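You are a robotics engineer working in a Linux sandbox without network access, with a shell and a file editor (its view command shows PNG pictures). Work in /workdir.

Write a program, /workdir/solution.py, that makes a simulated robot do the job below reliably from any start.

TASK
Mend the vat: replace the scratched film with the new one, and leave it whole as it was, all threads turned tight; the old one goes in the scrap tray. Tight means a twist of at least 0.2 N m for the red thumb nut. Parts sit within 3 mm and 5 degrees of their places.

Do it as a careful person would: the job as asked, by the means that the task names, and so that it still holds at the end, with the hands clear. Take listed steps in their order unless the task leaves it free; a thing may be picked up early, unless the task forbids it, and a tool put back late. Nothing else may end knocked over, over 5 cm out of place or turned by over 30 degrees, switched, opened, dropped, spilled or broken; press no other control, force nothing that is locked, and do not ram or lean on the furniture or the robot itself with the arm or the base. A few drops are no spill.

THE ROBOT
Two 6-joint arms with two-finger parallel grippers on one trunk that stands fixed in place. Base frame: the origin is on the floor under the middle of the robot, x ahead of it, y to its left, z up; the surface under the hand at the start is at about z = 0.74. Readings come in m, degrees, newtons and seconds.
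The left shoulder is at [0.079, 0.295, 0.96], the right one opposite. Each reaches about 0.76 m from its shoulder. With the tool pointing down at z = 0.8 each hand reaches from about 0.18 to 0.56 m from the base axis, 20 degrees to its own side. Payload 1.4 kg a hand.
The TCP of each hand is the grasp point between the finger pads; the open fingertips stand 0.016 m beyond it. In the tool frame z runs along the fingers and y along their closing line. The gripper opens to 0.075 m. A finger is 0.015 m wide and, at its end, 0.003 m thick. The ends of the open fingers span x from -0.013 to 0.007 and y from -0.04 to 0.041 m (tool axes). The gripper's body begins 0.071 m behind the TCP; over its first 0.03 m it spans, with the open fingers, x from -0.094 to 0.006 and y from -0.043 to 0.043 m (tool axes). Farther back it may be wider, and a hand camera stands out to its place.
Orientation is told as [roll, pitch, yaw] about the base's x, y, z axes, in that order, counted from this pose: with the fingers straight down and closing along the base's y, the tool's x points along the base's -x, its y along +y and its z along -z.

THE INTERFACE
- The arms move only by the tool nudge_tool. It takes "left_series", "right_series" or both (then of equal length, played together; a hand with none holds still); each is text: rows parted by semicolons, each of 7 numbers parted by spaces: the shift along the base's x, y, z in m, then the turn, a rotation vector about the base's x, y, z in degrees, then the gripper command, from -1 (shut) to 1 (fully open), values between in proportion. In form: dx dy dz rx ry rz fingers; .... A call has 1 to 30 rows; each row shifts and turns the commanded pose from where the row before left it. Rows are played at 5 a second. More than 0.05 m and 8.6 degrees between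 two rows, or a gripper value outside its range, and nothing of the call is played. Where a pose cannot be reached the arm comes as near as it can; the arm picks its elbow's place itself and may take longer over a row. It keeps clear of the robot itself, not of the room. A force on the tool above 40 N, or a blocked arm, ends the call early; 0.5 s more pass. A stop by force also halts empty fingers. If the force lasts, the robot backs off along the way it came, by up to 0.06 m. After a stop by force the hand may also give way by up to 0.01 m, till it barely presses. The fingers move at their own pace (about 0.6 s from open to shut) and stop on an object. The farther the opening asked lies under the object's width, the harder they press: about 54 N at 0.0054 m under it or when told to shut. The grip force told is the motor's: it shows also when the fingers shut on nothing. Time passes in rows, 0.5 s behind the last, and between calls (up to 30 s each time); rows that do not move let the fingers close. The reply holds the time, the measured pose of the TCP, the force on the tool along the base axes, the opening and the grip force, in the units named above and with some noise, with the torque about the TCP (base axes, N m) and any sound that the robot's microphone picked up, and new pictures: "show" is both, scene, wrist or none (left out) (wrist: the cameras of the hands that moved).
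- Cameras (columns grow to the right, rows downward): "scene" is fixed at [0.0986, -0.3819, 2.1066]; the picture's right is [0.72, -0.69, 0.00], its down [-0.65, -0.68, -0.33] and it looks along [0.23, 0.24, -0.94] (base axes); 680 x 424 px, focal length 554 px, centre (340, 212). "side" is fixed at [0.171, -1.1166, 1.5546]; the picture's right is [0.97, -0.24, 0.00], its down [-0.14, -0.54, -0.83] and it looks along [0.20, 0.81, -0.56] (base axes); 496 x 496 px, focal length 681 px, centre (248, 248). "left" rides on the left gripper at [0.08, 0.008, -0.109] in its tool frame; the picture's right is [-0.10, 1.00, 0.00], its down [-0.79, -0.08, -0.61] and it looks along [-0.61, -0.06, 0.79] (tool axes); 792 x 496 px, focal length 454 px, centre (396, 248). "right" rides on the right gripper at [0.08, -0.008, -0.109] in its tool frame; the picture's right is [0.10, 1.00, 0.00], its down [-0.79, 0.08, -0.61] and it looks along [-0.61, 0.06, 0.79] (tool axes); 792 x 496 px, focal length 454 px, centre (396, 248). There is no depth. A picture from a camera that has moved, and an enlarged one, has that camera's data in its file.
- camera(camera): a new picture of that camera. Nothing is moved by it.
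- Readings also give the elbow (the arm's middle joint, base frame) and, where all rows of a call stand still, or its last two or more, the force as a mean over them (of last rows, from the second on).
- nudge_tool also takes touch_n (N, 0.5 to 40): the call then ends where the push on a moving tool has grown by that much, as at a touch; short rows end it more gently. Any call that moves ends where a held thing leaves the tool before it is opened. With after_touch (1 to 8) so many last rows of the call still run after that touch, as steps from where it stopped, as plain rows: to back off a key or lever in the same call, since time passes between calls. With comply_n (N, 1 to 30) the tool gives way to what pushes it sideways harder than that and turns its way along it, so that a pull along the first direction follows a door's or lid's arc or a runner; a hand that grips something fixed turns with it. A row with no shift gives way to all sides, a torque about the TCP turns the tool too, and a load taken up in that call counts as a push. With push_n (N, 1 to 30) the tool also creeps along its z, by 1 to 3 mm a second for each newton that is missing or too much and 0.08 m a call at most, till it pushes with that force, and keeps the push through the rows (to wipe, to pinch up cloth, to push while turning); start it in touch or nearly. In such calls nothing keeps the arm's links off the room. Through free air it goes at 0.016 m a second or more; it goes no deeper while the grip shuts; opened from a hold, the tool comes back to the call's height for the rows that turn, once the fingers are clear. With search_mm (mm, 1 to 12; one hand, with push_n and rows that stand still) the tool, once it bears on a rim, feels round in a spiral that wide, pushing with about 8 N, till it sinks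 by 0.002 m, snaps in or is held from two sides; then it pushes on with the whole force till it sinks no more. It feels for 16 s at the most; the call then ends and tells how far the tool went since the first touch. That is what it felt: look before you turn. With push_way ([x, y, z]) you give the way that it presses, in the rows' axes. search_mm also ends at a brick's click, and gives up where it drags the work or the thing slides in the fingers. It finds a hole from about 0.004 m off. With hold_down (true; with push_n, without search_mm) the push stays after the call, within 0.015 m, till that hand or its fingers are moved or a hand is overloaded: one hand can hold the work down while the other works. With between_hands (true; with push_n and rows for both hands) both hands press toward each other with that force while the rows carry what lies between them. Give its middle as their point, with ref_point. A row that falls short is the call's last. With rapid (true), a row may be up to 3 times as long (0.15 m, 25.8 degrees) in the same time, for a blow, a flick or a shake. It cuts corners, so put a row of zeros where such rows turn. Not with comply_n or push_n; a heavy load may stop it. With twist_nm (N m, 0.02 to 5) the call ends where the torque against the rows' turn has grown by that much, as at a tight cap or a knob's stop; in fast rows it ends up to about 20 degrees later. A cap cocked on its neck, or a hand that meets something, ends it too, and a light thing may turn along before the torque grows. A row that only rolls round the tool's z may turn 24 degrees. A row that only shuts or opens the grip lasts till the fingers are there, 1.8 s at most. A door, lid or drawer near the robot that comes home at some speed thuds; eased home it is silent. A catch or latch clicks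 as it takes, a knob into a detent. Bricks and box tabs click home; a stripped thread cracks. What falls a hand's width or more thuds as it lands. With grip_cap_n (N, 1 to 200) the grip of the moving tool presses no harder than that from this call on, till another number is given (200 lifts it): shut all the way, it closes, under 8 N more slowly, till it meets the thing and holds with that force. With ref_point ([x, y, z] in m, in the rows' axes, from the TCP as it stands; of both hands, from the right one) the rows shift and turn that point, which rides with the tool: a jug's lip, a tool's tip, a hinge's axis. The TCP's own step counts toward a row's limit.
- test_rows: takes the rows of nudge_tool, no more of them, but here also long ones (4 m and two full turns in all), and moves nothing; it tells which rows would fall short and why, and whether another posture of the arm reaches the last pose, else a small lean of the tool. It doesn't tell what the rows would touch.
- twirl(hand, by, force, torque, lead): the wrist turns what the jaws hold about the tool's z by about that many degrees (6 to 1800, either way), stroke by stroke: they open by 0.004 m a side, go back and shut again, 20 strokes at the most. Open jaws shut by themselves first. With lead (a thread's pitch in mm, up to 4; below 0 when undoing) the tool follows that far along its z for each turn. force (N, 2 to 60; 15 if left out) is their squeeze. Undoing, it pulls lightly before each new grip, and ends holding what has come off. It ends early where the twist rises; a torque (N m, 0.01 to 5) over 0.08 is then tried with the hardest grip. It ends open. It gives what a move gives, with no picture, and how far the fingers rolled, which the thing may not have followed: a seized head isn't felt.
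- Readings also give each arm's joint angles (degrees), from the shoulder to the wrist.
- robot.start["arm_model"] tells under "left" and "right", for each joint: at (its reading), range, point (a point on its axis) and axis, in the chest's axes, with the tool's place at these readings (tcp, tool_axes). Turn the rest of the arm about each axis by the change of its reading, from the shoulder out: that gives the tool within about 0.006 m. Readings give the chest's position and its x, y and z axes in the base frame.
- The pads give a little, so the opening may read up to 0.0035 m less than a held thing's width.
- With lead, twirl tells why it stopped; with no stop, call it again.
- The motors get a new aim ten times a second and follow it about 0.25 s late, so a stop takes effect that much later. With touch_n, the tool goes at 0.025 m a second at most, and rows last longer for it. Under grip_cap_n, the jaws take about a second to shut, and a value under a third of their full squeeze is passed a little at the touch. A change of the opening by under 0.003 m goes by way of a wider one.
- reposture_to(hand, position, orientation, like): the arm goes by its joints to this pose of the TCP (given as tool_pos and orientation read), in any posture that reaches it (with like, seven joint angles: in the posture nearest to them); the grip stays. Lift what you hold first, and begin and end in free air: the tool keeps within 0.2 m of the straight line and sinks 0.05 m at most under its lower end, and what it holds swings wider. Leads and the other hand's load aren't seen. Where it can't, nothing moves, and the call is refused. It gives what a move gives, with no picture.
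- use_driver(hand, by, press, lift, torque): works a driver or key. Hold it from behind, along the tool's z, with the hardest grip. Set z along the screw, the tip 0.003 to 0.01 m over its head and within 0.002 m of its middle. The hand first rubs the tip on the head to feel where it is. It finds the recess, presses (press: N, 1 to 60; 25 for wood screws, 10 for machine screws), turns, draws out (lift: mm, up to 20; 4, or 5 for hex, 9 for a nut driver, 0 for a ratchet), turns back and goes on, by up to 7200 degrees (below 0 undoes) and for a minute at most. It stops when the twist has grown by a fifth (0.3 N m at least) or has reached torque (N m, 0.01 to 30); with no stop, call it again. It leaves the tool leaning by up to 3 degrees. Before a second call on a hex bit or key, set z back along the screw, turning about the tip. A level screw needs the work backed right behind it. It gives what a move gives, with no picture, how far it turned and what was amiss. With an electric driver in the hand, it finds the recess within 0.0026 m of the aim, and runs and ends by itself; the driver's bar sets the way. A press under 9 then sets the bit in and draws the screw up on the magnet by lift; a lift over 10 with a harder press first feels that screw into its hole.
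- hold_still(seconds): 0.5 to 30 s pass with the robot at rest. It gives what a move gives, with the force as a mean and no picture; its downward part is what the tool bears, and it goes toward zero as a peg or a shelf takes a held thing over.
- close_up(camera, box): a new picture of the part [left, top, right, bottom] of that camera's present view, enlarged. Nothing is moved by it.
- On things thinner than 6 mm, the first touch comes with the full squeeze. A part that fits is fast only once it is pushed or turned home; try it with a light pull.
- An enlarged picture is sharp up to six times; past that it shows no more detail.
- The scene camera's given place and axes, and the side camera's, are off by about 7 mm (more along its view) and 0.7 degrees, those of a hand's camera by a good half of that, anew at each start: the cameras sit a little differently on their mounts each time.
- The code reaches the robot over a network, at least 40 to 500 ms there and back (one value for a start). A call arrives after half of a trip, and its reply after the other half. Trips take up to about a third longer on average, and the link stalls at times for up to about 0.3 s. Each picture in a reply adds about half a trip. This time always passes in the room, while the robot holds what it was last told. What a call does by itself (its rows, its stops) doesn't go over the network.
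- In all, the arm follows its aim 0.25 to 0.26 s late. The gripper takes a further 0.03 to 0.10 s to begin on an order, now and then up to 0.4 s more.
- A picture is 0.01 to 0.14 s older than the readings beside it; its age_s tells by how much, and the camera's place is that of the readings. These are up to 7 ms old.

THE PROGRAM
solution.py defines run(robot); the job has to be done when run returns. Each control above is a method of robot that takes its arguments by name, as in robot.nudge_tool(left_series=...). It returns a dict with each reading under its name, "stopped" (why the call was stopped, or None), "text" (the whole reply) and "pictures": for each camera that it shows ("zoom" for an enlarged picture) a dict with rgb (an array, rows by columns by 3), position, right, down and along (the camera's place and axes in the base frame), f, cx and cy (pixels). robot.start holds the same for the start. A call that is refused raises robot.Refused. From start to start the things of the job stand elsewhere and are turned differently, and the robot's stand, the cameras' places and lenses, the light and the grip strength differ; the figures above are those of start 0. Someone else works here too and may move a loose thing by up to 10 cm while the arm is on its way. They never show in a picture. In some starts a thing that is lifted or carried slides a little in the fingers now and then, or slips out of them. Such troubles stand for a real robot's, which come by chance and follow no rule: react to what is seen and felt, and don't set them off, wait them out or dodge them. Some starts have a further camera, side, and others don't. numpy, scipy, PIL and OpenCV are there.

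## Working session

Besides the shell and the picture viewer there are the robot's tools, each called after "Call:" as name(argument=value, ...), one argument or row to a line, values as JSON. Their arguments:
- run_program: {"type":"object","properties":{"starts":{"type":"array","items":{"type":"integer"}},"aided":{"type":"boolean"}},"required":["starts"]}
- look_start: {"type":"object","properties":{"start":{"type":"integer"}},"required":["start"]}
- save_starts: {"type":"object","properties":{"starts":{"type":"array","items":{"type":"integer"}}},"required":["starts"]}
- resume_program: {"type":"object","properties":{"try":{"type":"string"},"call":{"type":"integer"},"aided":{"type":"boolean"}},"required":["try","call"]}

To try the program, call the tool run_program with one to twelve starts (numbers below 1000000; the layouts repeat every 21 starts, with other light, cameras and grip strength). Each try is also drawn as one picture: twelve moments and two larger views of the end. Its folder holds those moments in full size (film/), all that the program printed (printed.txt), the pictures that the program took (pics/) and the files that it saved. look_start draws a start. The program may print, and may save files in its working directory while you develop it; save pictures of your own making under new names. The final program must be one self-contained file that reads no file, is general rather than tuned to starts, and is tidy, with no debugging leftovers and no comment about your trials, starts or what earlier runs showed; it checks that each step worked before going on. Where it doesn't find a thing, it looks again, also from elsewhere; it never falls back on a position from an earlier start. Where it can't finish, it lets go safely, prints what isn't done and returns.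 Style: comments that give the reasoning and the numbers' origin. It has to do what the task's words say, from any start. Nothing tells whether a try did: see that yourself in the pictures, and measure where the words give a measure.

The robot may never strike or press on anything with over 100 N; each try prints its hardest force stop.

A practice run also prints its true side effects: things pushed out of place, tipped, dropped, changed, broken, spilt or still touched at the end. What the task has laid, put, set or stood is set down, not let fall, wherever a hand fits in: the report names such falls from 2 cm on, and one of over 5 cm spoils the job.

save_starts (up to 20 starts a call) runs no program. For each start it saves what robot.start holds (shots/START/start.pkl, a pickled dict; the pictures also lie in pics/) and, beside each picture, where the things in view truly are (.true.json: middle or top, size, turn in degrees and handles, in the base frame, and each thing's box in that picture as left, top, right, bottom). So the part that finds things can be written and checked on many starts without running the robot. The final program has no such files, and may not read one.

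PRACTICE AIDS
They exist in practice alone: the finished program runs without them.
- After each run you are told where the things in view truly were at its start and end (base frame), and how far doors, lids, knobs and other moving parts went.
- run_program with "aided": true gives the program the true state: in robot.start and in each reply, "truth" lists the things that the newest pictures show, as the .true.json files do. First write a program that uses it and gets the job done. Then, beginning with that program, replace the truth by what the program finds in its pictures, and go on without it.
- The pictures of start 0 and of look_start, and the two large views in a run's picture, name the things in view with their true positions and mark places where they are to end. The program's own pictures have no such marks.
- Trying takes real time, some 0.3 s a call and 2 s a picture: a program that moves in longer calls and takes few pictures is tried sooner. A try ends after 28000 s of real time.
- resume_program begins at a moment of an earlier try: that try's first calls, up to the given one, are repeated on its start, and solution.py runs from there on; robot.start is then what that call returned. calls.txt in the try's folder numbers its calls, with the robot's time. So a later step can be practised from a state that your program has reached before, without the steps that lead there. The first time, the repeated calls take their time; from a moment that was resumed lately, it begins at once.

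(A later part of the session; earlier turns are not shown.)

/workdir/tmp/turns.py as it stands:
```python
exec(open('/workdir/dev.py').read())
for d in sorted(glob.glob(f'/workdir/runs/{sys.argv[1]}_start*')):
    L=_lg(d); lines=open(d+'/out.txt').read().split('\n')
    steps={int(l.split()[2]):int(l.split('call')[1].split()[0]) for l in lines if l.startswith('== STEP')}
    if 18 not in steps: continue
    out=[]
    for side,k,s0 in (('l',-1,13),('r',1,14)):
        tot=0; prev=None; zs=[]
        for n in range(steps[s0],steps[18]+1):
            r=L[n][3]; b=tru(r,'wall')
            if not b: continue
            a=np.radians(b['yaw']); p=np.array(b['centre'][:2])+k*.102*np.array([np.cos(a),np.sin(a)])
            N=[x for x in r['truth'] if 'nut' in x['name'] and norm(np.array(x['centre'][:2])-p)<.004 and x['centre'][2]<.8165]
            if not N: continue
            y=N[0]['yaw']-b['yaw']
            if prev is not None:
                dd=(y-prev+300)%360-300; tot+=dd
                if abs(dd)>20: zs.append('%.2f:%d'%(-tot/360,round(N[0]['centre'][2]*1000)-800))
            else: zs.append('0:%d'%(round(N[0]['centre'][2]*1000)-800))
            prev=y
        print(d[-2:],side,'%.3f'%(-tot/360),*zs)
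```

```bash
cd /workdir && grep -E "PROBE|TROUBLE|Error|cap" runs/024_start16/out.txt | cut -c1-700 | head; tail -5 runs/024_start16/out.txt | cut -c1-300; for s in 9 12 14 15 19 20; do echo == $s; grep PROBE runs/024_start$s/out.txt | cut -c1-500; done; python3 tmp/turns.py 022 | cut -c1-14 | tr '\n' ';'
```

```text
PROBE VAR 0.48
PROBE l 0.15 | 1760:-2 | 1561:5 | 1362:1 | 1163:4 | 964:0 | 765:2 | 566:2 | 367:-1 | 169:5 | 55:-2 [0.77, 0.798]
PROBE r 0.15 | 1761:8 | 1561:5 | 1362:7 | 1162:1 | 963:0 | 763:3 | 563:-1 | 364:-7 | 164:5 | 54:4 [0.77, 0.798]
PROBE r 0.03 48:-3 42:1 36:1 30:1 24:3 18:-1 12:3 [0.77, 0.798]
PROBE l 0.03 | 50:-5 44:-1 38:-2 32:5 26:4 20:4 14:-3 11:2 [0.77, 0.798]
PROBE l -0.8 5:-1 -1:4 -7:8 -12:4 -19:9 -25:11 -30:8 -36:6 -42:8 -48:2 -54:14 -60:10 -66:6 -72:9 -78:11 -83:10 -90:8 -95:10 -101:14 -107:14 -113:15 -119:13 -125:8 -131:20 -137:18 -142:12 | -146:13 -152:13 -158:15 -164:15 -170:15 -175:18 -181:16 -187:20 -193:10 -195:72 [0.77, 0.798]
Traceback (most recent call last): File "solution.py", line 2112, in run job=Job(Logged(robot)); job.run() ~~~~~~~^^ File "solution.py", line 1506, in run if not self.persist(title, *step): ~~~~~~~~~~~~^^^^^^^^^^^^^^ File "solution.py", line 1519, in persist step(*arguments) ~~~~^^^^^^^^^^^^ File "solution.py", line 2064, in _work if step: arm.follow([t.at(yaw+d,U[nut])]) ~~~~~~~~~~^^^^^^^^^^^^^^^^^^^^^^ File "solution.py", line 809, in follow return self.send(led + [led[-1], self.wanted], grips and grips + grips[-1:] * 2, **options) ~~~~~~~~~^^^^^^^^^^^^^^^^^^^^^^^^^^^^^^^^^^^^^^^^^^^^^^^^^^^^^^^^^^^^^^^^^^^^^^^^^^^ File "solution.py", line 782, in send reply = self.note(self.robot.nudge_to
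see 653 base 0.59 1000 [ 0.59 -2.8 -0.49 -0.09 0.03 -0.11]
part 653 right nut 0.77 188 [ 0.25 -0.14 0.09 0. 0. 0. ]
settle 1 [ 1.01 0.63 1.63 0.11 0.03 -0.1 ] trim [ 0. 0. 0. -0.03 0. 0. ]
656 1409.2 r open miss [-0.2 -0.9 -0.7 -0.2 0.1 -0.2] F [-4.2, -2.9, -0.2] tz 0.0 o 0.0358
Traceback (most recent call last): File "solution.py", line 2112, in run job=Job(Logged(robot)); job.run() ~~~~~~~^^ File "solution.py", line 1506, in run if not self.persist(title, *step): ~~~~~~~~~~~~^^^^^^^^^^^^^^ File "solution.py", line 1519, in persist step(*arguments) ~~~~^^^^^^^^^^^^ File "s
== 9
PROBE VAR 0.418
PROBE l 1 | 1760:1 | 1560:4 | 1360:6 | 1161:8 | 962:1 | 762:3 | 563:3 | 363:4 | 360:3 [0.77, 0.798]
PROBE r 0.25 | 1761:6 | 1561:4 | 1361:3 | 1162:-3 | 963:6 | 763:5 | 563:3 | 365:-4 | 165:-5 | 91:-3 [0.77, 0.798]
PROBE r -0.8 85:1 79:0 73:-4 67:2 61:-4 55:3 49:2 43:1 37:1 31:0 25:4 20:12 15:19 9:27 3:30 -2:40 -2:36 -2:32 -3:52 -2:72 [0.77, 0.798]
PROBE l 0.25 | 160:4 | 90:4 [0.77, 0.798]
PROBE l -0.8 84:-2 78:3 72:5 66:5 60:1 54:4 48:-1 42:6 36:4 30:3 25:9 19:14 13:18 8:29 3:34 -2:56 [0.77, 0.798]
== 12
PROBE VAR 0.4
PROBE l 0.15 | 3:-23 9:-26 15:-23 22:-9 29:-4 35:-8 41:3 47:1 53:0 [0.77, 0.798]
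PROBE l -0.8 47:4 42:5 36:5 31:8 25:3 19:16 14:20 10:23 6:22 | 3:30 0:44 0:47 0:35 0:35 0:69 [0.77, 0.798]
PROBE r 0.15 | 4:-25 10:-25 17:-22 23:-12 30:-10 36:-1 42:-4 48:0 54:-7 [0.77, 0.798]
PROBE r -0.8 49:-3 43:5 37:5 31:4 26:9 20:9 14:20 9:24 7:21 | 4:31 0:56 [0.77, 0.798]
== 14
PROBE VAR 0.409
PROBE l 1.55 | 199:2 | 398:0 | 558:-4 [0.77, 0.798]
PROBE r 1.55 | 200:0 | 399:0 | 558:2 [0.77, 0.798]
PROBE l 0.15 | 2:-29 7:-27 13:-24 20:-15 26:-7 33:-6 39:-4 45:-2 51:-6 54:-3 [0.77, 0.798]
PROBE l -0.8 49:2 43:4 37:4 31:4 25:8 19:11 14:24 9:22 3:28 0:37 | 0:44 0:44 0:35 0:53 [0.77, 0.798]
PROBE r 0.15 | 3:-29 9:-29 16:-12 23:-9 29:-2 35:-2 41:-3 47:-6 54:4 [0.77, 0.798]
PROBE r -0.8 48:7 42:3 36:1 30:1 25:11 19:10 14:23 8:26 2:30 | 0:30 0:36 0:49 0:80 [0.77, 0.798]
== 15
PROBE VAR 0.399
PROBE l 1 | 1760:0 | 1560:6 | 1361:5 | 1161:3 | 961:3 | 762:3 | 563:1 | 364:4 | 360:0 [0.77, 0.798]
PROBE r 0.25 | 1761:2 | 1561:-1 | 1362:1 | 1162:0 | 962:3 | 762:3 | 562:3 | 362:-2 | 162:1 | 90:-2 [0.77, 0.798]
PROBE r -0.8 84:4 79:3 73:4 67:5 60:-3 55:1 49:-1 42:-1 36:1 30:-1 25:5 18:1 12:4 6:4 0:3 -5:4 -11:3 -17:3 -23:7 -29:13 -34:19 | -38:23 -44:28 -43:35 -43:26 -43:53 -44:85 [0.77, 0.798]
PROBE l 0.25 | 161:3 | 90:2 [0.77, 0.798]
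PROBE l -0.8 84:2 78:6 72:3 66:2 60:-3 54:4 48:-1 42:3 36:-1 31:4 25:4 19:10 14:11 9:26 4:36 -2:29 -2:64 [0.77, 0.798]
== 19
PROBE VAR 0.391
PROBE l 1 | 1760:6 | 1560:-8 | 1362:2 | 1162:-3 | 962:3 | 763:3 | 564:1 | 364:3 | 361:8 [0.77, 0.798]
PROBE r 0.25 | 1761:1 | 1562:1 | 1362:-2 | 1162:-2 | 963:2 | 764:2 | 564:-2 | 364:6 | 165:6 | 90:1 [0.77, 0.798]
PROBE r -0.8 84:6 78:7 72:5 66:3 60:2 54:2 48:3 42:3 36:5 30:4 25:5 19:7 13:15 8:39 3:26 -2:51 -2:77 [0.77, 0.798]
PROBE l 0.25 | 161:5 | 90:7 [0.77, 0.798]
PROBE l -0.8 84:3 78:1 72:7 66:5 60:8 54:3 48:4 42:0 36:5 30:5 24:2 18:4 13:7 6:5 1:4 -5:17 -10:30 -16:43 -22:25 -22:72 [0.77, 0.798]
== 20
PROBE VAR 0.506
PROBE l 0.25 | 1760:-2 | 1561:3 | 1361:3 | 1162:5 | 963:5 | 763:3 | 564:-2 | 365:6 | 165:2 | 91:-3 [0.77, 0.798]
PROBE l -0.8 85:2 79:6 73:3 67:4 61:1 55:4 49:5 43:4 37:1 31:4 25:4 20:7 15:19 9:26 3:33 -2:38 -2:79 [0.77, 0.798]
PROBE l 0.15 -2:-5 1:-29 7:-20 13:-18 20:-10 26:-1 32:1 38:-1 44:-1 50:-6 54:3 [0.77, 0.798]
PROBE l -0.8 49:3 43:5 37:5 31:7 25:6 20:14 14:12 9:30 3:36 -2:39 -2:99 [0.77, 0.798]
48 l 6.008 0:1;48 r 6.567 0:1;52 l 6.008 0:1;52 r 6.569 0:1;59 l 6.006 0:1;59 r 6.561 0:1;63 l 6.028 0:1;63 r 6.581 0:1;66 l 7.003 0:1;66 r 6.569 0:1;67 l 6.008 0:1;67 r 6.569 0:1;72 l 6.006 0:1;72 r 6.569 0:1;74 l 6.033 0:1;74 r 6.569 0:1;75 l 6.006 0:1;75 r 6.561 0:1;79 l 6.022 0:1;79 r 6.569 0:1;
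```

```bash
cd /workdir && cat dev.py | head -60; cat mock.py | head -230
```

```text
import glob,json,pickle,time,sys,os
for _f in sorted(glob.glob('/workdir/src/[a-z]_*.py')): exec(compile(open(_f).read(),_f,'exec'))
from montage import montage
np.set_printoptions(precision=2,suppress=True,linewidth=170)
def load(f):
    f=f[:-4] if f.endswith('.png') else f
    p=json.load(open(f+'.json')); p['rgb']=cv2.imread(f+'.png')[...,::-1].copy(); return p
def overlay(pic,scene,group,place=None,K=2,im=None,col=(0,255,0),crop=False):
    if im is None: im=cv2.resize((255*(pic.colour[...,::-1]/255.)**.7).astype('uint8'),None,fx=K,fy=K,interpolation=cv2.INTER_CUBIC)
    if place is not None: scene=moved(scene,group,place)
    _,uv,_,lk,_=expected_edges(pic,scene,group)
    for u,l in zip(uv,lk): cv2.circle(im,tuple(np.round(((u+.5)*K-.5)*8).astype(int)),8,col if l[0]!=l[1] else (255,255,0),-1,cv2.LINE_AA,3)
    if crop and len(uv):
        a=np.maximum(uv.min(0)*K-20,0).astype(int);b=(uv.max(0)*K+20).astype(int); im=im[a[1]:b[1],a[0]:b[0]]
    return im
def vat_scene(O):
    return [(SHAPES['base'],O),(SHAPES['old film'],O@shift(z=.01)),(SHAPES['ring'],O@shift(z=.02)),(SHAPES['wall'],O@shift(z=.03)),(NUT,O@shift(.102,0,.058)),(NUT,O@shift(-.102,0,.058))]
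def truth(st):
    t=json.load(open(f'/workdir/shots/{st%21}/pics/000_scene.true.json'))['things']
    n=[np.array(x['centre']) for x in t if x['name']=='red thumb nut']; c=(n[0]+n[1])/2
    f=[x for x in t if x['name']=='new film'][0]; tr=[x for x in t if x['name']=='scrap tray' and 'top' in x][0]
    return {'base':lying(c[0],c[1],np.degrees(np.arctan2(*(n[1]-n[0])[1::-1]))),'new film':lying(*f['centre'][:2],f['yaw']),'tray':lying(*tr['top'][:2],tr['yaw'])}
MNT={'left':from_axes([-.0975,.99523,0],[-.7870,-.0771,-.61215],[-.6092,-.0597,.79075],[.08,.0079,-.109]),'right':from_axes([.0975,.99523,0],[-.7870,.0771,-.61215],[-.6092,.0597,.79075],[.08,-.0079,-.109])}
_cwd=os.getcwd(); os.chdir('/workdir/tmp'); exec(open('/workdir/src/devlog.py').read()); os.chdir(_cwd)
log=print
import functools as _ft
@_ft.lru_cache(4)
def _lg(run): 
    st,L=readlog(run); return {x[0]:x for x in L}
def snapload(f):
    """picture, scene, group, fitted place of a snap"""
    f=f[:-4]+'.pkl'; run=f.split('/snap/')[0]; n=int(f.split('/snap/')[1][:4])
    place,sc,group,fit=pickle.load(open(f,'rb'))
    pic=Picture(list(_unpack(_lg(run)[n][3])['pictures'].values())[0]); pic.place=place
    def sh(s):
        if isinstance(s,str): return SHAPES[s]
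        o=Shape(0); vars(o).update(s); return o
    return pic,[(sh(s),p) for s,p in sc],group,fit
def grid(ims,cols,w,h,out='/workdir/tmp/m.png',names=None):
    o=[]
    for i,im in enumerate(ims):
        k=min(w/im.shape[1],h/im.shape[0]); im=cv2.resize(im,None,fx=k,fy=k,interpolation=cv2.INTER_AREA if k<1 else cv2.INTER_CUBIC)[:h,:w]
        c=np.zeros((h,w,3),'uint8'); c[:im.shape[0],:im.shape[1]]=im
        if names: cv2.putText(c,names[i],(2,14),0,.5,(0,0,0),3); cv2.putText(c,names[i],(2,14),0,.5,(255,255,255))
        o.append(c)
    while len(o)%cols: o.append(np.zeros((h,w,3),'uint8'))
    cv2.imwrite(out,np.vstack([np.hstack(o[i:i+cols]) for i in range(0,len(o),cols)]))
def show(fs,cols=3,w=440,h=276):
    grid([cv2.imread(f) for f in fs],cols,w,h,names=[f.split('_start')[-1].replace('/snap/',' ').replace('/pics/',' ')[:-4] for f in fs])
TN={'base':'vat bottom frame','new film':'new film','old film':'scratched film','ring':'sealing ring','wall':'vat wall'}
def tru(r,name):
    for x in r.get('truth',[]):
        if x['name']==TN[name] and 'centre' in x: return x
import sys,os,glob,json,pickle,time,traceback
S=int(sys.argv[1]); os.makedirs(f'/workdir/tmp/mock{S}',exist_ok=True); os.chdir(f'/workdir/tmp/mock{S}')
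for f in sorted(glob.glob('/workdir/src/[a-z]_*.py'))+['/workdir/src/devlog.py']+(['/workdir/'+__import__('os').environ['EXP']] if 'EXP' in __import__('os').environ else []): exec(compile(open(f).read(),f,'exec'))
cv2.setNumThreads(1)
if not os.environ.get('SNAP'): snap=lambda *a:None; _pack=lambda r:{}
rng=np.random.default_rng(S)
def load(f):
    p=json.load(open(f+'.json')); p['rgb']=cv2.imread(f+'.png')[...,::-1].copy(); return p
def truth(st):
    t=json.load(open(f'/workdir/shots/{st%21}/pics/000_scene.true.json'))['things']
    n=sorted([np.array(x['centre']) for x in t if x['name']=='red thumb nut'],key=lambda p:-p[1]); c=(n[0]+n[1])/2
    f=[x for x in t if x['name']=='new film'][0]; tr=[x for x in t if x['name']=='scrap tray' and 'top' in x][0]
    O=lying(c[0],c[1],np.degrees(np.arctan2(*(n[1]-n[0])[1::-1])))
    return {**{k:O@v for k,v in SEATS.items()},'new film':lying(*f['centre'][:2],f['yaw']),'tray':lying(*tr['top'][:2],tr['yaw'])}
LEAF=None
for _d in sorted(glob.glob('/workdir/runs/0[12]*_start*/log.pkl'))[::-1]:
    if int(_d.split('start')[1].split('/')[0])%21==S%21 and LEAF is None and _d.split('/')[3][:3] in('019','020'):
        _f=open(_d,'rb')
        for _i in range(30):
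            try: _r=pickle.load(_f)
            except EOFError: break
            for _t in (_r[3] if _i else _r).get('truth',[]):
                if 'leaflet' in _t['name']: LEAF=apply(lying(*_t['centre'][:2],_t['yaw']),[(x,-.0965-.015+.134*u,.265*u) for x in np.linspace(-.225,.225,60) for u in np.linspace(0,1,40)])
COL=np.array([(150,128,90),(40,38,36),(30,70,150),(170,35,28),(205,205,200),(60,60,60),(0,0,0),(0,0,0)],float)
class Mock:
    class Refused(Exception): pass
    def __init__(s):
        s.start=pickle.load(open(f'/workdir/shots/{S%21}/start.pkl','rb')); s.P=truth(S); s.t=0; s.tests=0
        runs={int(d.split('start')[1])%21:d for d in glob.glob('/workdir/runs/01[78]_start*')}
        like=S%21 if S%21 in runs else {12:9,14:9,15:9,19:9,16:2,18:3,20:8}[S%21]
        s.cam=load(runs[like]+'/pics/004_scene'); v=Picture(s.cam)
        m=cv2.dilate(v.draw([(SHAPES[k],p) for k,p in truth(like).items()]),np.ones((27,27)))>0
        m&=cv2.dilate((cv2.morphologyEx(v.wood.astype('uint8'),cv2.MORPH_OPEN,np.ones((5,5)))),np.ones((1,1)))==0
        n,lab,st,_=cv2.connectedComponentsWithStats(cv2.morphologyEx(v.wood.astype('uint8'),cv2.MORPH_OPEN,np.ones((9,9))))
        hull=cv2.fillConvexPoly(np.zeros(m.shape,'uint8'),cv2.convexHull(cv2.findNonZero((lab==1+st[1:,4].argmax()).astype('uint8'))),1)>0
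        s.woodc=np.median(s.cam['rgb'][v.wood],0); s.cam['rgb'][(cv2.dilate(m.astype('uint8'),np.ones((5,5)))>0)&hull]=s.woodc
        s.A={}
        for side in('left','right'):
            a=Linkage(s.start,side); sc=ERROR_SCATTER.copy(); sc[12:14]=.003; a.errors=USUAL_ERRORS+sc*rng.normal(size=21)*.7
            a.q=a.rest.copy(); a.aim=a.tool.copy(); a.o=.075; a.held=None; a.mount=inverse(a.tool)@Picture(s.start['pictures'][side]).place; a.tz=0; s.A[side]=a
        s.und={k:0. for k in NUTS}; s.on=['base','old film','ring','wall']
        s.start={**s.start,'pictures':{k:s.pic(k) for k in('scene','left','right')}}
    def T(s,a): return a.actual(a.q)[0]
    def pic(s,name,box=None):
        if name=='scene':
            d=dict(s.cam); bg=d['rgb'].astype(float); place=from_axes(d['right'],d['down'],d['along'],d['position'])
            if box:
                k=min(680/(box[2]-box[0]),424/(box[3]-box[1])); x0=(box[0]+box[2])/2-340/k; y0=(box[1]+box[3])/2-212/k
                bg=cv2.warpAffine(bg,np.array([[k,0,-k*x0],[0,k,-k*y0]]),(680,424)); d.update(f=d['f']*k,cx=(d['cx']-x0)*k,cy=(d['cy']-y0)*k)
        else:
            a=s.A[name]; place=s.T(a)@a.mount; t=a.as_read(a.q)[0]@a.mount; bg=np.zeros((496,792,3))+COL[0]
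            d=dict(f=454,cx=396,cy=248,right=t[:3,0],down=t[:3,1],along=t[:3,2],position=t[:3,3])
        c=Camera(place,d['f'],(d['cx']-.5,d['cy']-.5),bg.shape[1::-1])
        sc=[(SHAPES[k],p) for k,p in sorted(s.P.items(),key=lambda x:0 if x[0]=='tray' else x[1][2,3])]+[(hand_shape(a.o),s.T(a)) for a in s.A.values()]
        L=c.draw(sc,2)%8; im=cv2.resize(bg.astype('uint8'),None,fx=2,fy=2); im[L>0]=COL[L[L>0]]
        d['rgb']=cv2.resize(im,None,fx=.5,fy=.5,interpolation=cv2.INTER_AREA); return d
    def reply(s,stopped=None):
        r={'stopped':stopped,'text':'','t':round(s.t,1)}
        for k,a in s.A.items():
            T=a.as_read(a.q)[0]
            r.update({k+'_tool_pos':T[:3,3],k+'_orientation':Rotation.from_matrix((T@DOWN)[:3,:3]).as_euler('xyz',degrees=True),k+'_joint angles':np.insert(a.q/DEG,2,0),k+'_opening':round(a.o,4),k+'_ft_torque':[0,0,a.tz],k+'_wrist_force':[0,0,0]})
        return r
    def camera(s,camera): s.t+=.3; return {'pictures':{camera:s.pic(camera)}}
    def close_up(s,camera,box): return {'pictures':{'zoom':s.pic(camera,box)}}
    def hold_still(s,seconds): s.t+=seconds+.7; return s.reply()
    def reposture_to(s,hand,position,orientation,like): s.t+=1; return s.reply()
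    def blocked(s,a,T):
        pts=np.vstack([box_corners((-.094,-.045,-.16),(.01,.045,-.06)),box_corners((.05,-.025,-.14),(.1,.025,-.095)),[(0,0,0)]]); p=apply(T,pts)
        if ((p[:,0]<.125)&(abs(p[:,1])<.42)&(p[:,2]<.93)).any(): return 'body'
        for b in s.A.values():
            if b is not a and norm(p[:,None]-apply(b.as_read(b.q)[0],pts),axis=2).min()<.035: return 'other arm'
    def test_rows(s,**k):
        s.tests+=1
        (key,txt),=k.items(); side=key[:-7]; a=s.A[side]; T=a.aim; assert txt.count(';')<30
        for row in txt.split(';'):
            v=np.array(row.split(),float); T=advanced(T,np.r_[v[:3],v[3:6]*DEG])
            if s.blocked(a,T): return {side+' hand would fall short':s.blocked(a,T)}
        return {}
    def nudge_tool(s,rapid=False,twist_nm=None,grip_cap_n=None,touch_n=None,**k):
        (key,txt),=k.items(); a=s.A[key[:-7]]; s.t+=.7; assert txt.count(';')<30
        for row in txt.split(';'):
            v=np.array(row.split(),float); s.t+=.2; assert norm(v[:3])<=.05*(1+2*rapid) and norm(v[3:6])<=8.6*(1+2*rapid) and abs(v[6])<=1
            a.aim=advanced(a.aim,np.r_[v[:3],v[3:6]*DEG]); c=a.solve(a.aim,a.q,a.as_read); T0=s.T(a)
            if s.blocked(a,a.aim): log('MOCK BLOCKED',s.blocked(a,a.aim))
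            if a.held and not a.fixed: c=c-(6.7 if s.whole(a.held) else WEIGHTS[a.held])*a.levers(c,a.load[:3,3])/STIFFNESS
            q=np.clip(a.q,c-FRICTION_LAG,c+FRICTION_LAG); a.q=q+(abs(q-a.q)>1e-4)*rng.normal(size=6)*.05*DEG
            s.physics(a,T0,min(.075,.038*(v[6]+1)))
            if twist_nm and a.tz>twist_nm: a.aim=a.as_read(a.q)[0]; return s.reply('the torque grew')
        return s.reply()
    def physics(s,a,T0,want):
        T=s.T(a); a.tz=0; B=s.P['base']
        if LEAF is not None and hand_touches(apply(inverse(T),LEAF),a.o): log('MOCK LEAFLET')
        if a.held and want>a.o:
            n=a.held; a.held=None
            if n not in NUTS or s.und[n] is None:
                z=s.floor(n,s.P[n]) if not (n=='wall' and a.fixed) else s.P[n][2,3]
                if s.P[n][2,3]-z>.004: log('MOCK DROP',n,s.P[n][2,3]-z)
                s.put(n,levelled(s.P[n],z))
                if n not in NUTS and n not in s.on and apart(s.P[n],B)<.003: s.on.append(n)
        if not a.held:
            if want<a.o:
                for n in sorted(s.P,key=lambda n:n!='wall'):
                    p=apply(inverse(T)@s.P[n],SHAPES[n].edges[:,:3]); p=p[(abs(p[:,0]+2)<.0)|((p[:,0]>-.012)&(p[:,0]<.007)&(p[:,2]<.014)&(p[:,2]>-.01)&(abs(p[:,1])<a.o/2))]
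                    if len(p) and want<.005:
                        w=np.ptp(p[:,1]); a.held=n; a.o=max(w,.0097); a.fixed=n=='wall' and w>.02
                        a.load=shift(y=-(p[:,1].max()+p[:,1].min())/2)@inverse(T)@s.P[n]; break
            if not a.held: a.o=want
        for n in s.P:
            if n!=a.held and not (a.held and a.fixed) and hand_touches(apply(inverse(T@shift(z=-.002))@s.P[n],SHAPES[n].edges[:,:3]),a.o+.002): log('MOCK NEAR',n)
        n=a.held
        if not n or a.fixed: return
        P=T@a.load; up=0
        if n in NUTS:
            d=wrapped(yaw_of(T@DOWN)-yaw_of(T0@DOWN))/360; seat=B@SEATS[n]
            if s.und[n] is None and apart(P,seat)<.002 and P[2,3]<seat[2,3]+.0065 and d<-.005: s.und[n]=6.
            if s.und[n] is not None and s.und[n]>6.1 and P[2,3]>seat[2,3]+.0095: s.und[n]=None
            if s.und[n] is not None:
                u=s.und[n]+d; a.tz=.6 if u<.002 and d<.002 else .25 if u<.05 and d<0 else 0; s.und[n]=u=min(max(u,0),6.5); s.P[n]=seat@shift(z=u*.001)
                up=s.P[n][2,3]-P[2,3]
                if u>6.1: up=max(up,0)
                if apart(P,seat)>.004: log('MOCK OFFAXIS',apart(P,seat))
                a.q=a.solve(shift(z=up)@T,a.q,a.actual); return
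        if n in s.on and not s.whole(n) and P[2,3]>B[2,3]+STUD_TOP-(.02 if n=='wall' else 0): s.on.remove(n)
        if n in s.on and not s.whole(n):
            e=difference(B,P)*(1,1,0,0,0,1); P=advanced(P,e)
            if norm(e[:2])>.005: log('MOCK DRAG',n,e*U6)
        P=raised(P,s.floor(n,P)); s.put(n,P); a.q=a.solve(P@inverse(a.load),a.q,a.actual)
    def whole(s,n): return n=='wall' and any(u is not None for u in s.und.values())
    def put(s,n,P):
        if s.whole(n):
            M=P@inverse(s.P[n])
            for k in s.on+[k for k in NUTS if s.und[k] is not None]: s.P[k]=M@s.P[k]
        else: s.P[n]=P
    def floor(s,n,P):
        B=s.P['base']
        if s.whole(n): return TABLE+.03
        if n in s.on: return (B@SEATS[n])[2,3]
        if n in NUTS:
            d=apart(P,B@SEATS[n]); return TABLE+(.064 if d<.0015 or (d<.005 and s.P[n][2,3]<TABLE+.066) else .067 if d<.016 else 0)
        if apart(P,B)<.015:
            if max(apart(P@shift(x),B@shift(x)) for x in(-.102,.102))<.001 and P[2,3]<B[2,3]+STUD_TOP-(.02 if n=='wall' else 0): s.on.append(n); return s.floor(n,P)
            return B[2,3]+STUD_TOP-(.02 if n=='wall' else 0)
        if n=='ring' and apart(P,s.P['wall'])<.02: return TABLE+WALL
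        return TABLE+(.004 if apart(P,s.P['tray'])<.015 else 0)
m=Mock(); home=m.P['base'].copy(); t0=time.time()
try: Job(Logged(m)).run()
except Exception: traceback.print_exc()
print(S,'t',round(m.t),'cpu',round(time.time()-t0),'tests',m.tests,m.on,m.und,'home',np.round(difference(m.P['base'],home)*U6)[[0,1,5]],'tray',round(apart(m.P['old film'],m.P['tray'])*1000))
```

```bash
cd /workdir && for r in 023 024 022; do for d in runs/${r}_start*; do echo -n "$d: "; grep "== STEP" $d/out.txt | tail -1; done; done | head -40; grep "== STEP" runs/024_start15/out.txt | tail -6; grep "== STEP" runs/022_start72/out.txt
```

```text
runs/023_start11: == STEP 99 end call 388 t 523.5 real 1026
runs/023_start12: == STEP 99 end call 292 t 535.1 real 1045
runs/023_start14: == STEP 99 end call 325 t 534.6 real 1134
runs/023_start15: == STEP 99 end call 395 t 820.3 real 1901
runs/023_start19: == STEP 99 end call 337 t 581.7 real 1285
runs/023_start9: == STEP 99 end call 365 t 560.4 real 1293
runs/024_start11: == STEP 17 work call 751 t 1324.8 real 4152
runs/024_start12: == STEP 99 end call 546 t 1097.2 real 3790
runs/024_start14: == STEP 99 end call 312 t 542.3 real 2044
runs/024_start15: == STEP 99 end call 505 t 1162.2 real 3771
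runs/024_start16: == STEP 18 work call 641 t 1371.7 real 3953
runs/024_start19: == STEP 99 end call 622 t 1263.9 real 3702
runs/024_start20: == STEP 99 end call 293 t 543.2 real 2070
runs/024_start66: == STEP 17 work call 648 t 1286.8 real 3947
runs/024_start8: == STEP 99 end call 671 t 1230.5 real 3954
runs/024_start9: == STEP 99 end call 453 t 857.0 real 2984
runs/022_start47: == STEP 9 put the old film in the tray call 271 t 592.0 real 1555
runs/022_start48: == STEP 99 end call 804 t 1487.7 real 3484
runs/022_start52: == STEP 99 end call 854 t 1553.2 real 3874
runs/022_start59: == STEP 99 end call 826 t 1606.7 real 4054
runs/022_start63: == STEP 99 end call 845 t 1497.2 real 3825
runs/022_start66: == STEP 99 end call 868 t 1673.2 real 4418
runs/022_start67: == STEP 99 end call 785 t 1601.6 real 3900
runs/022_start70: == STEP 9 put the old film in the tray call 271 t 593.6 real 1615
runs/022_start72: == STEP 99 end call 792 t 1472.5 real 3653
runs/022_start74: == STEP 99 end call 960 t 1625.9 real 4135
runs/022_start75: == STEP 99 end call 823 t 1442.7 real 3707
runs/022_start79: == STEP 99 end call 840 t 1639.7 real 4184
== STEP 9 start the left nut call 268 t 635.9 real 2064
== STEP 10 start the right nut call 293 t 691.6 real 2194
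== STEP 11 work call 321 t 757.0 real 2323
== STEP 12 work call 373 t 881.0 real 2760
== STEP 13 work call 463 t 1077.1 real 3455
== STEP 99 end call 505 t 1162.2 real 3771
== STEP 0 find the things call 0 t 0 real 1
== STEP 1 bring the vat in reach of both hands call 31 t 56.8 real 121
== STEP 2 measure the left arm call 33 t 56.8 real 123
== STEP 3 measure the right arm call 53 t 96.4 real 202
== STEP 4 find room for the wall call 74 t 137.6 real 283
== STEP 5 take off the left nut call 75 t 137.6 real 286
== STEP 6 take off the right nut call 145 t 290.9 real 832
== STEP 7 take off the wall call 218 t 446.1 real 1294
== STEP 8 take off the sealing ring call 238 t 489.2 real 1356
== STEP 9 put the old film in the tray call 262 t 538.7 real 1435
== STEP 10 put on the new film call 290 t 595.0 real 1513
== STEP 11 put on the sealing ring call 341 t 678.4 real 1596
== STEP 12 put on the wall call 374 t 737.1 real 1653
== STEP 13 start the left nut call 408 t 798.8 real 1727
== STEP 14 start the right nut call 433 t 847.2 real 1786
== STEP 15 run the left nut down call 465 t 907.2 real 1852
== STEP 16 screw the right nut tight call 509 t 1005.7 real 2067
== STEP 17 screw the left nut tight call 596 t 1179.4 real 2570
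== STEP 18 probe left call 629 t 1241.2 real 2727
== STEP 19 probe right call 704 t 1343.1 real 3164
== STEP 20 put the vat back call 784 t 1457.4 real 3628
== STEP 21 check the result call 784 t 1457.4 real 3628
== STEP 99 end call 792 t 1472.5 real 3653
```

```bash
cd /workdir && cat src/e_bench.py
```

```text
# ----------------------------------------------------------------------------
# The bench: where the things are, where there is room, and how a thing can be moved.
# ----------------------------------------------------------------------------

CELL = 4 * MM
GRID = np.stack(np.meshgrid(np.arange(0.05, 0.95, CELL), np.arange(-0.65, 0.65, CELL), TABLE), -1)[:, :, 0]
CLEARANCE = 14 * MM  # a carried thing passes this far over the others; the arm sags by a few mm
PLAY = 14 * MM       # open fingers are this much wider than what they take
ROBOT_EDGE = (0.2, 0.42)  # x and |y| of the plate that bears the arms, plus 20 mm; it hangs low over the table
LEANS = (-32, 38)         # beyond these the gripper's body or its camera meets the table

# A nut is taken by its head alone, so that the fingers clear the tab as they turn.
# The lean gives some 45 mm more reach.
NUT_LEAN = 12
NUT_GRIP = tool_at((0, 0, NUT_COLLAR), 0, NUT_LEAN)


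def tab_grip(arm):
    """How an arm holds the vat still: by the wall's tab, leaning well away from the other hand."""
    return turn(z=90 - 90 * arm.outward) @ tool_at((-107 * MM, 0, WALL - 9.5 * MM), 0, 35)


def bar_grips(name, firm):
    """The ways to pinch a frame's bar, each with its drawback. The firm ones are at the middle of a long
    bar, nearest to the frame's weight; a short bar is taken beside the stud, leaning away from it."""
    shape = SHAPES[name]
    depth = 15 * MM if name == "wall" else 6.5 * MM
    for side, flip in itertools.product((1, -1), (1, -1)):
        long_bar = 0, (0, side * (HALF_WIDTH - shape.width / 2)), 90 - 90 * flip, (0, 15, 30)
        short_bar = 3, (side * (HALF_LENGTH - shape.width / 2), -flip * 30 * MM), 90 * flip, (25, 37)
        for drawback, spot, yaw, leans in [long_bar] if firm else [long_bar, short_bar]:
            for lean in leans:
                z = shape.height - depth + 4 * MM * np.sin(lean * DEG)
                yield drawback + lean / 20, tool_at((*spot, z), yaw, lean)


def lowest(name, place):
    return apply(place, SHAPES[name].edges[:, :3])[:, 2].min()


def righting_lean(load):
    """The lean of the hand at which a held nut is most nearly upright."""
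    return min(range(*LEANS), key=lambda lean: tilt_of(tool_at((0, 0, 0), 0, lean) @ load))


def nut_grips(arm, place, leans):
    """The ways to pinch a loose nut across its head, the best first. The leans are for an upright nut;
    one that has toppled is taken at one end of the hand's range, to be set down at the other."""
    head = apply(place, (0, 0, (NUT_COLLAR + NUT_HEIGHT) / 2))
    if tilt_of(place) < 20:
        return [inverse(place) @ tool_at((*head[:2], place[2, 3] + NUT_COLLAR), arm.bearing(place) + swing, lean)
                for lean in leans for swing in sorted(range(-105, 106, 15), key=abs)]
    head[2] = max(head[2], lowest(NUTS[0], place) + 8 * MM)
    along = np.arctan2(place[1, 2], place[0, 2]) / DEG
    yaws = (along, along + 180) if tilt_of(place) < 160 else arm.bearing(place) + np.array([0, 45, -45, 90, -90])
    grips = [inverse(place) @ tool_at(head, yaw, lean) @ shift(z=2 * MM) for lean in (*LEANS[::-1], 25, -20) for yaw in yaws]
    return [grip for grip in grips
            if tilt_of(tool_at((0, 0, 0), 0, righting_lean(inverse(grip))) @ inverse(grip)) < max(20, tilt_of(place) - 50)]


def backed_off(tool, distance):
    """A tool pose moved up as steeply as its open fingers allow."""
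    up = np.array([0, 0, 1]) - tool[2, 1] * tool[:3, 1]
    return shift(*(distance * up / norm(up))) @ tool


def turns_of(name, most, step=10):
    """The turns worth trying for a thing: a nut is the same all round."""
    return [0] if name in NUTS else list(range(-most, most + 1, step))


def cells(points):
    return (np.asarray(points)[..., :2] - GRID[0, 0, :2]) / CELL


def footprint(name):
    """Points that cover a thing's outline and inside, in its own frame."""
    x, y = np.meshgrid(*(np.linspace(-half, half, int(half / (7 * MM)) * 2 + 1) for half in SHAPES[name].half))
    solid = (abs(x) < HALF_LENGTH + 5 * MM) | (abs(y) < TAB_HALF + 3 * MM)
    return np.c_[x[solid], y[solid], np.zeros(solid.sum())]


def drawn_out(name, place):
    """A thing's pose moved ahead till it is clear of the robot's plate."""
    points = apply(place, footprint(name))
    return shift(ROBOT_EDGE[0] - points[abs(points[:, 1]) < ROBOT_EDGE[1], 0].min(initial=ROBOT_EDGE[0])) @ place


class Bench:
    """What is known of the things on the table."""

    def __init__(self, arms):
        self.arms = arms
        self.places = {}
        self.stack = ["base", "old film", "ring", "wall", *NUTS]  # what is on the studs
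        self.undone = dict.fromkeys(NUTS, 0.0)                    # turns short of tight
        self.table = self.clutter = None                          # masks on the GRID
        self.obstacles = None                                     # points all through the clutter
        self.reserved = None                                      # a pose kept free for the wall

    def company(self, name):
        """The things that move as one with this."""
        return self.stack if name in self.stack else [name]

    def sitting(self, name):
        """A part's pose on the base, with a nut as high as it is undone."""
        return SEATS[name] @ shift(z=np.clip(self.undone.get(name, 0), 0, THREAD) * PITCH)

    def note(self, name, place):
        if name in self.stack:
            self.places.update({part: place @ inverse(self.sitting(name)) @ self.sitting(part) for part in self.stack})
        else:
            self.places[name] = place

    @contextlib.contextmanager
    def supposing(self, name, place):
        before, self.places = self.places, dict(self.places)
        self.note(name, place)
        try:
            yield
        finally:
            self.places = before

    @contextlib.contextmanager
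    def apart_from_stack(self, *names):
        before, self.stack = self.stack, [part for part in self.stack if part not in names]
        try:
            yield
        finally:
            self.stack = before

    def seat(self, name):
        return self.places["base"] @ SEATS[name]

    def take_off(self, name):
        self.stack = [part for part in self.stack if part != name]

    def put_on(self, name):
        self.stack = [*self.stack, name]
        self.note("base", self.places["base"])

    @property
    def stack_height(self):
        return sum(SHAPES[part].height for part in self.stack if part not in NUTS)

    @property
    def is_untouched(self):
        return "old film" in self.stack and not any(self.undone.values())

    def is_next_on_stack(self, name):
        """Whether a part that counts as loose lies on its seat, as it may after a fall."""
        return (name in SEATS and name not in self.stack and abs(SEATS[name][2, 3] - self.stack_height) < MM
                and norm((self.places[name] - self.seat(name))[:3, 3]) < 6 * MM and tilt_of(self.places[name]) < 2)

    def things(self, without=()):
        """Names, shapes and poses from the bottom up, with the bare ends of the studs."""
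        found = [(0 if name == "tray" else place[2, 3], name, SHAPES[name], place)
                 for name, place in self.places.items() if name not in without]
        if "base" in self.places and "base" not in without:
            base, covered = self.places["base"], self.stack_height
            found.append((base[2, 3] + covered - 8 * MM, "studs", studs_shape(covered), base))
        return [thing[1:] for thing in sorted(found, key=lambda thing: thing[0])]

    def scene(self, name, place):
        """All things and both hands as a scene with one thing at a pose, and its company as the group."""
        with self.supposing(name, place):
            things = self.things()
        hands = [(hand_shape(arm.opening), arm.place) for arm in self.arms]
        names = [thing[0] for thing in things]
        return [thing[1:] for thing in things] + hands, [names.index(part) for part in self.company(name)]

    def points(self, without=()):
        return np.vstack([apply(place, shape.edges[:, :3]) for _, shape, place in self.things(without)])

    def cover(self, mask, shape, places, value):
        outline = np.vstack([cells(apply(place, shape.edges[:, :3])) for place in places])
        cv2.fillConvexPoly(mask, cv2.convexHull(np.round(outline).astype(np.int32)), value)

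    def chart(self, pictures):
        """Map the table top and the clutter on it from scene pictures with the arms at different places."""
        wood, known, marked, red, pale = (np.zeros(GRID.shape[:2], np.uint8) for _ in range(5))
        for picture in pictures:
            pixels = picture.pixels(GRID)
            looks = sample(picture.looks, pixels)
            wood |= (sample(picture.wood.astype(np.uint8), pixels) > 0) & picture.covers(pixels)
            known |= sample(picture.draw([thing[1:] for thing in self.things()]), pixels) > 0
            marked |= looks[..., :3].max(2) > 0.6
            red |= looks[..., 2] > 0.9
            pale |= looks[..., 3] > 0.15
        for _, shape, place in self.things():
            self.cover(known, shape, [place], 1)
        _, patches, sizes, _ = cv2.connectedComponentsWithStats(
            cv2.morphologyEx(cv2.dilate(red, np.ones((5, 5))) | wood | known, cv2.MORPH_OPEN, np.ones((11, 11))))
        largest = cv2.findNonZero((patches == 1 + sizes[1:, cv2.CC_STAT_AREA].argmax()).astype(np.uint8))
        self.table = cv2.fillConvexPoly(np.zeros_like(wood), cv2.convexHull(largest), 1)
        strange = cv2.erode(self.table & ~known, np.ones((7, 7))) & ~wood & (GRID[..., 0] > ROBOT_EDGE[0])
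        self.table[(abs(GRID[..., :2]) < ROBOT_EDGE).all(2)] = 0
        count, patches = cv2.connectedComponents(cv2.morphologyEx(strange, cv2.MORPH_OPEN, np.ones((4, 4))))
        # A patch with nothing dark or coloured in it is only glare. The largest pale one is the leaflet on its stand.
        real = [patches == number for number in range(1, count) if marked[patches == number].mean() > 0.02]
        paper = max([0.008 / CELL ** 2] + [pale[patch].sum() for patch in real])
        heights = np.zeros(patches.shape)
        for patch in real:
            heights[patch] = 0.27 if pale[patch].sum() == paper else 0.08
            log('patch', round(patch.sum() * CELL ** 2, 3), heights[patch].max())
        self.clutter = (heights > 0).astype(np.uint8)
        feet, tops = GRID[::3, ::3][heights[::3, ::3] > 0], heights[::3, ::3][heights[::3, ::3] > 0]
        self.obstacles = np.vstack([feet + np.outer(tops, (0, 0, share)) for share in np.linspace(0.2, 1, 5)])

    def room(self, name, places):
        """How far a thing at each of these poses would be from all others and from the table's edge."""
        free = self.table & ~self.clutter
        for other, shape, place in self.things(self.company(name)):
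            self.cover(free, shape, [place, drawn_out(other, place)] if other == "new film" else [place], 0)
        if name in NUTS and self.reserved is not None:
            self.cover(free, SHAPES["wall"], [self.reserved], 0)
        distance = cv2.distanceTransform(free, cv2.DIST_L2, 5) * CELL
        own = footprint(name)
        return np.array([sample(distance, cells(apply(place, own))).min() for place in places])

    def lies_apart(self, name, room):
        """Whether a thing lies flat on the table with this much room round it."""
        place = self.places[name]
        return (name not in self.stack and tilt_of(place) < 1 and place[2, 3] < TABLE + 2 * MM
                and self.room(name, [place])[0] > room)

    def free_spots(self, name, yaws, drawback):
        """Poses on the bare table for a thing, the best first; elbow room counts in their favour."""
        spots = [lying(x, y, yaw) for x in np.arange(0.24, 0.66, 0.015) for y in np.arange(-0.48, 0.52, 0.015)
                 for yaw in yaws]
        ranked = [(drawback(spot) + 4 * max(0, 0.045 - room), spot)
                  for spot, room in zip(spots, self.room(name, spots)) if room > 0.014]
        return [spot for _, spot in sorted(ranked, key=lambda item: item[0])]

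    def way(self, name, start, target):
        """The poses by which a thing rises from a start, and those by which it then gets over
        a target. It is carried no higher than needed, so that it would not fall far."""
        points = self.points(self.company(name))
        out = drawn_out(name, start)
        places, height = [drawn_out(name, place) for place in (out, *line(out, target, 0.03, 15))], 0.0
        for place in places:
            under = (abs(apply(inverse(levelled(place)), points)[:, :2]) < SHAPES[name].half + 0.025).all(1)
            below = place[2, 3] - lowest(name, place) + (SEATS[name][2, 3] if name in self.stack else 0)
            height = max(height, points[under, 2].max(initial=TABLE) + below + CLEARANCE)
        height += 4 * DEG * SHAPES[name].half[0]  # it may droop in the fingers
        up, *across = (shift(z=height - place[2, 3]) @ place for place in places)
        return [shift(z=8 * MM) @ start, shift(z=8 * MM) @ out, raised(up, start[2, 3] + 8 * MM)], across

    def crosses_clutter(self, name, places):
        return any(sample(self.clutter, cells(apply(place, footprint(name)))).any() for place in places)

    def allows(self, arm, path, opening, points):
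        """Whether an arm reaches these tool poses, clear of the things, the clutter and the table."""
        outline = np.array([(x, y, z) for x, z in ((-0.094, -0.06), (0.1, -0.092)) for y in (-0.04, 0.04)])
        points = np.vstack([points, self.obstacles])
        for place in path:
            if apply(place, outline)[:, 2].min() < TABLE + 8 * MM or hand_touches(apply(inverse(place), points), opening):
                return False
        return arm.gets_through(*path)

    def plan(self, name, targets, firm):
        """The best arm, grip and target for taking a frame to one of these poses, or None."""
        start, options = self.places[name], []
        for number, target in enumerate(targets):
            for arm, (drawback, grip) in itertools.product(self.arms, bar_grips(name, firm)):
                ends = [start @ grip, target @ grip]
                stretch = max(arm.distance(end @ WRIST) for end in ends)
                roll = max(abs(wrapped(yaw_of(end @ DOWN) - arm.bearing(end @ WRIST))) for end in ends)
                if arm.measured and stretch < 0.59 and roll < 125:
                    options.append((drawback + 3 * stretch + roll / 200 + number / 10, arm, grip, number))
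        points, ways = self.points(self.company(name)), {}
        for _, arm, grip, number in sorted(options, key=lambda option: option[0]):
            target = targets[number]
            if number not in ways:
                rise, across = self.way(name, start, target)
                barred = self.crosses_clutter(name, across[1:])
                ways[number] = [] if barred else [start, rise[-1], *across[::-3][::-1], target]
            path = [place @ grip for place in ways[number]]
            if (path and self.allows(arm, path, SHAPES[name].width + PLAY, points)
                    and arm.can_follow(arm.route(shift(-6 * MM) @ path[0], 40) + path)):
                return arm, grip, target
        return None

    def tray_spots(self):
        """Poses for the old film in the tray, where it has 19 mm to spare all round: in the middle, or nearer."""
        tray = levelled(self.places["tray"], TABLE + TRAY_FLOOR)
        return [shift(-nearer) @ tray @ turn(z=yaw) for nearer in (0, 8 * MM) for yaw in (0, 180)]
```

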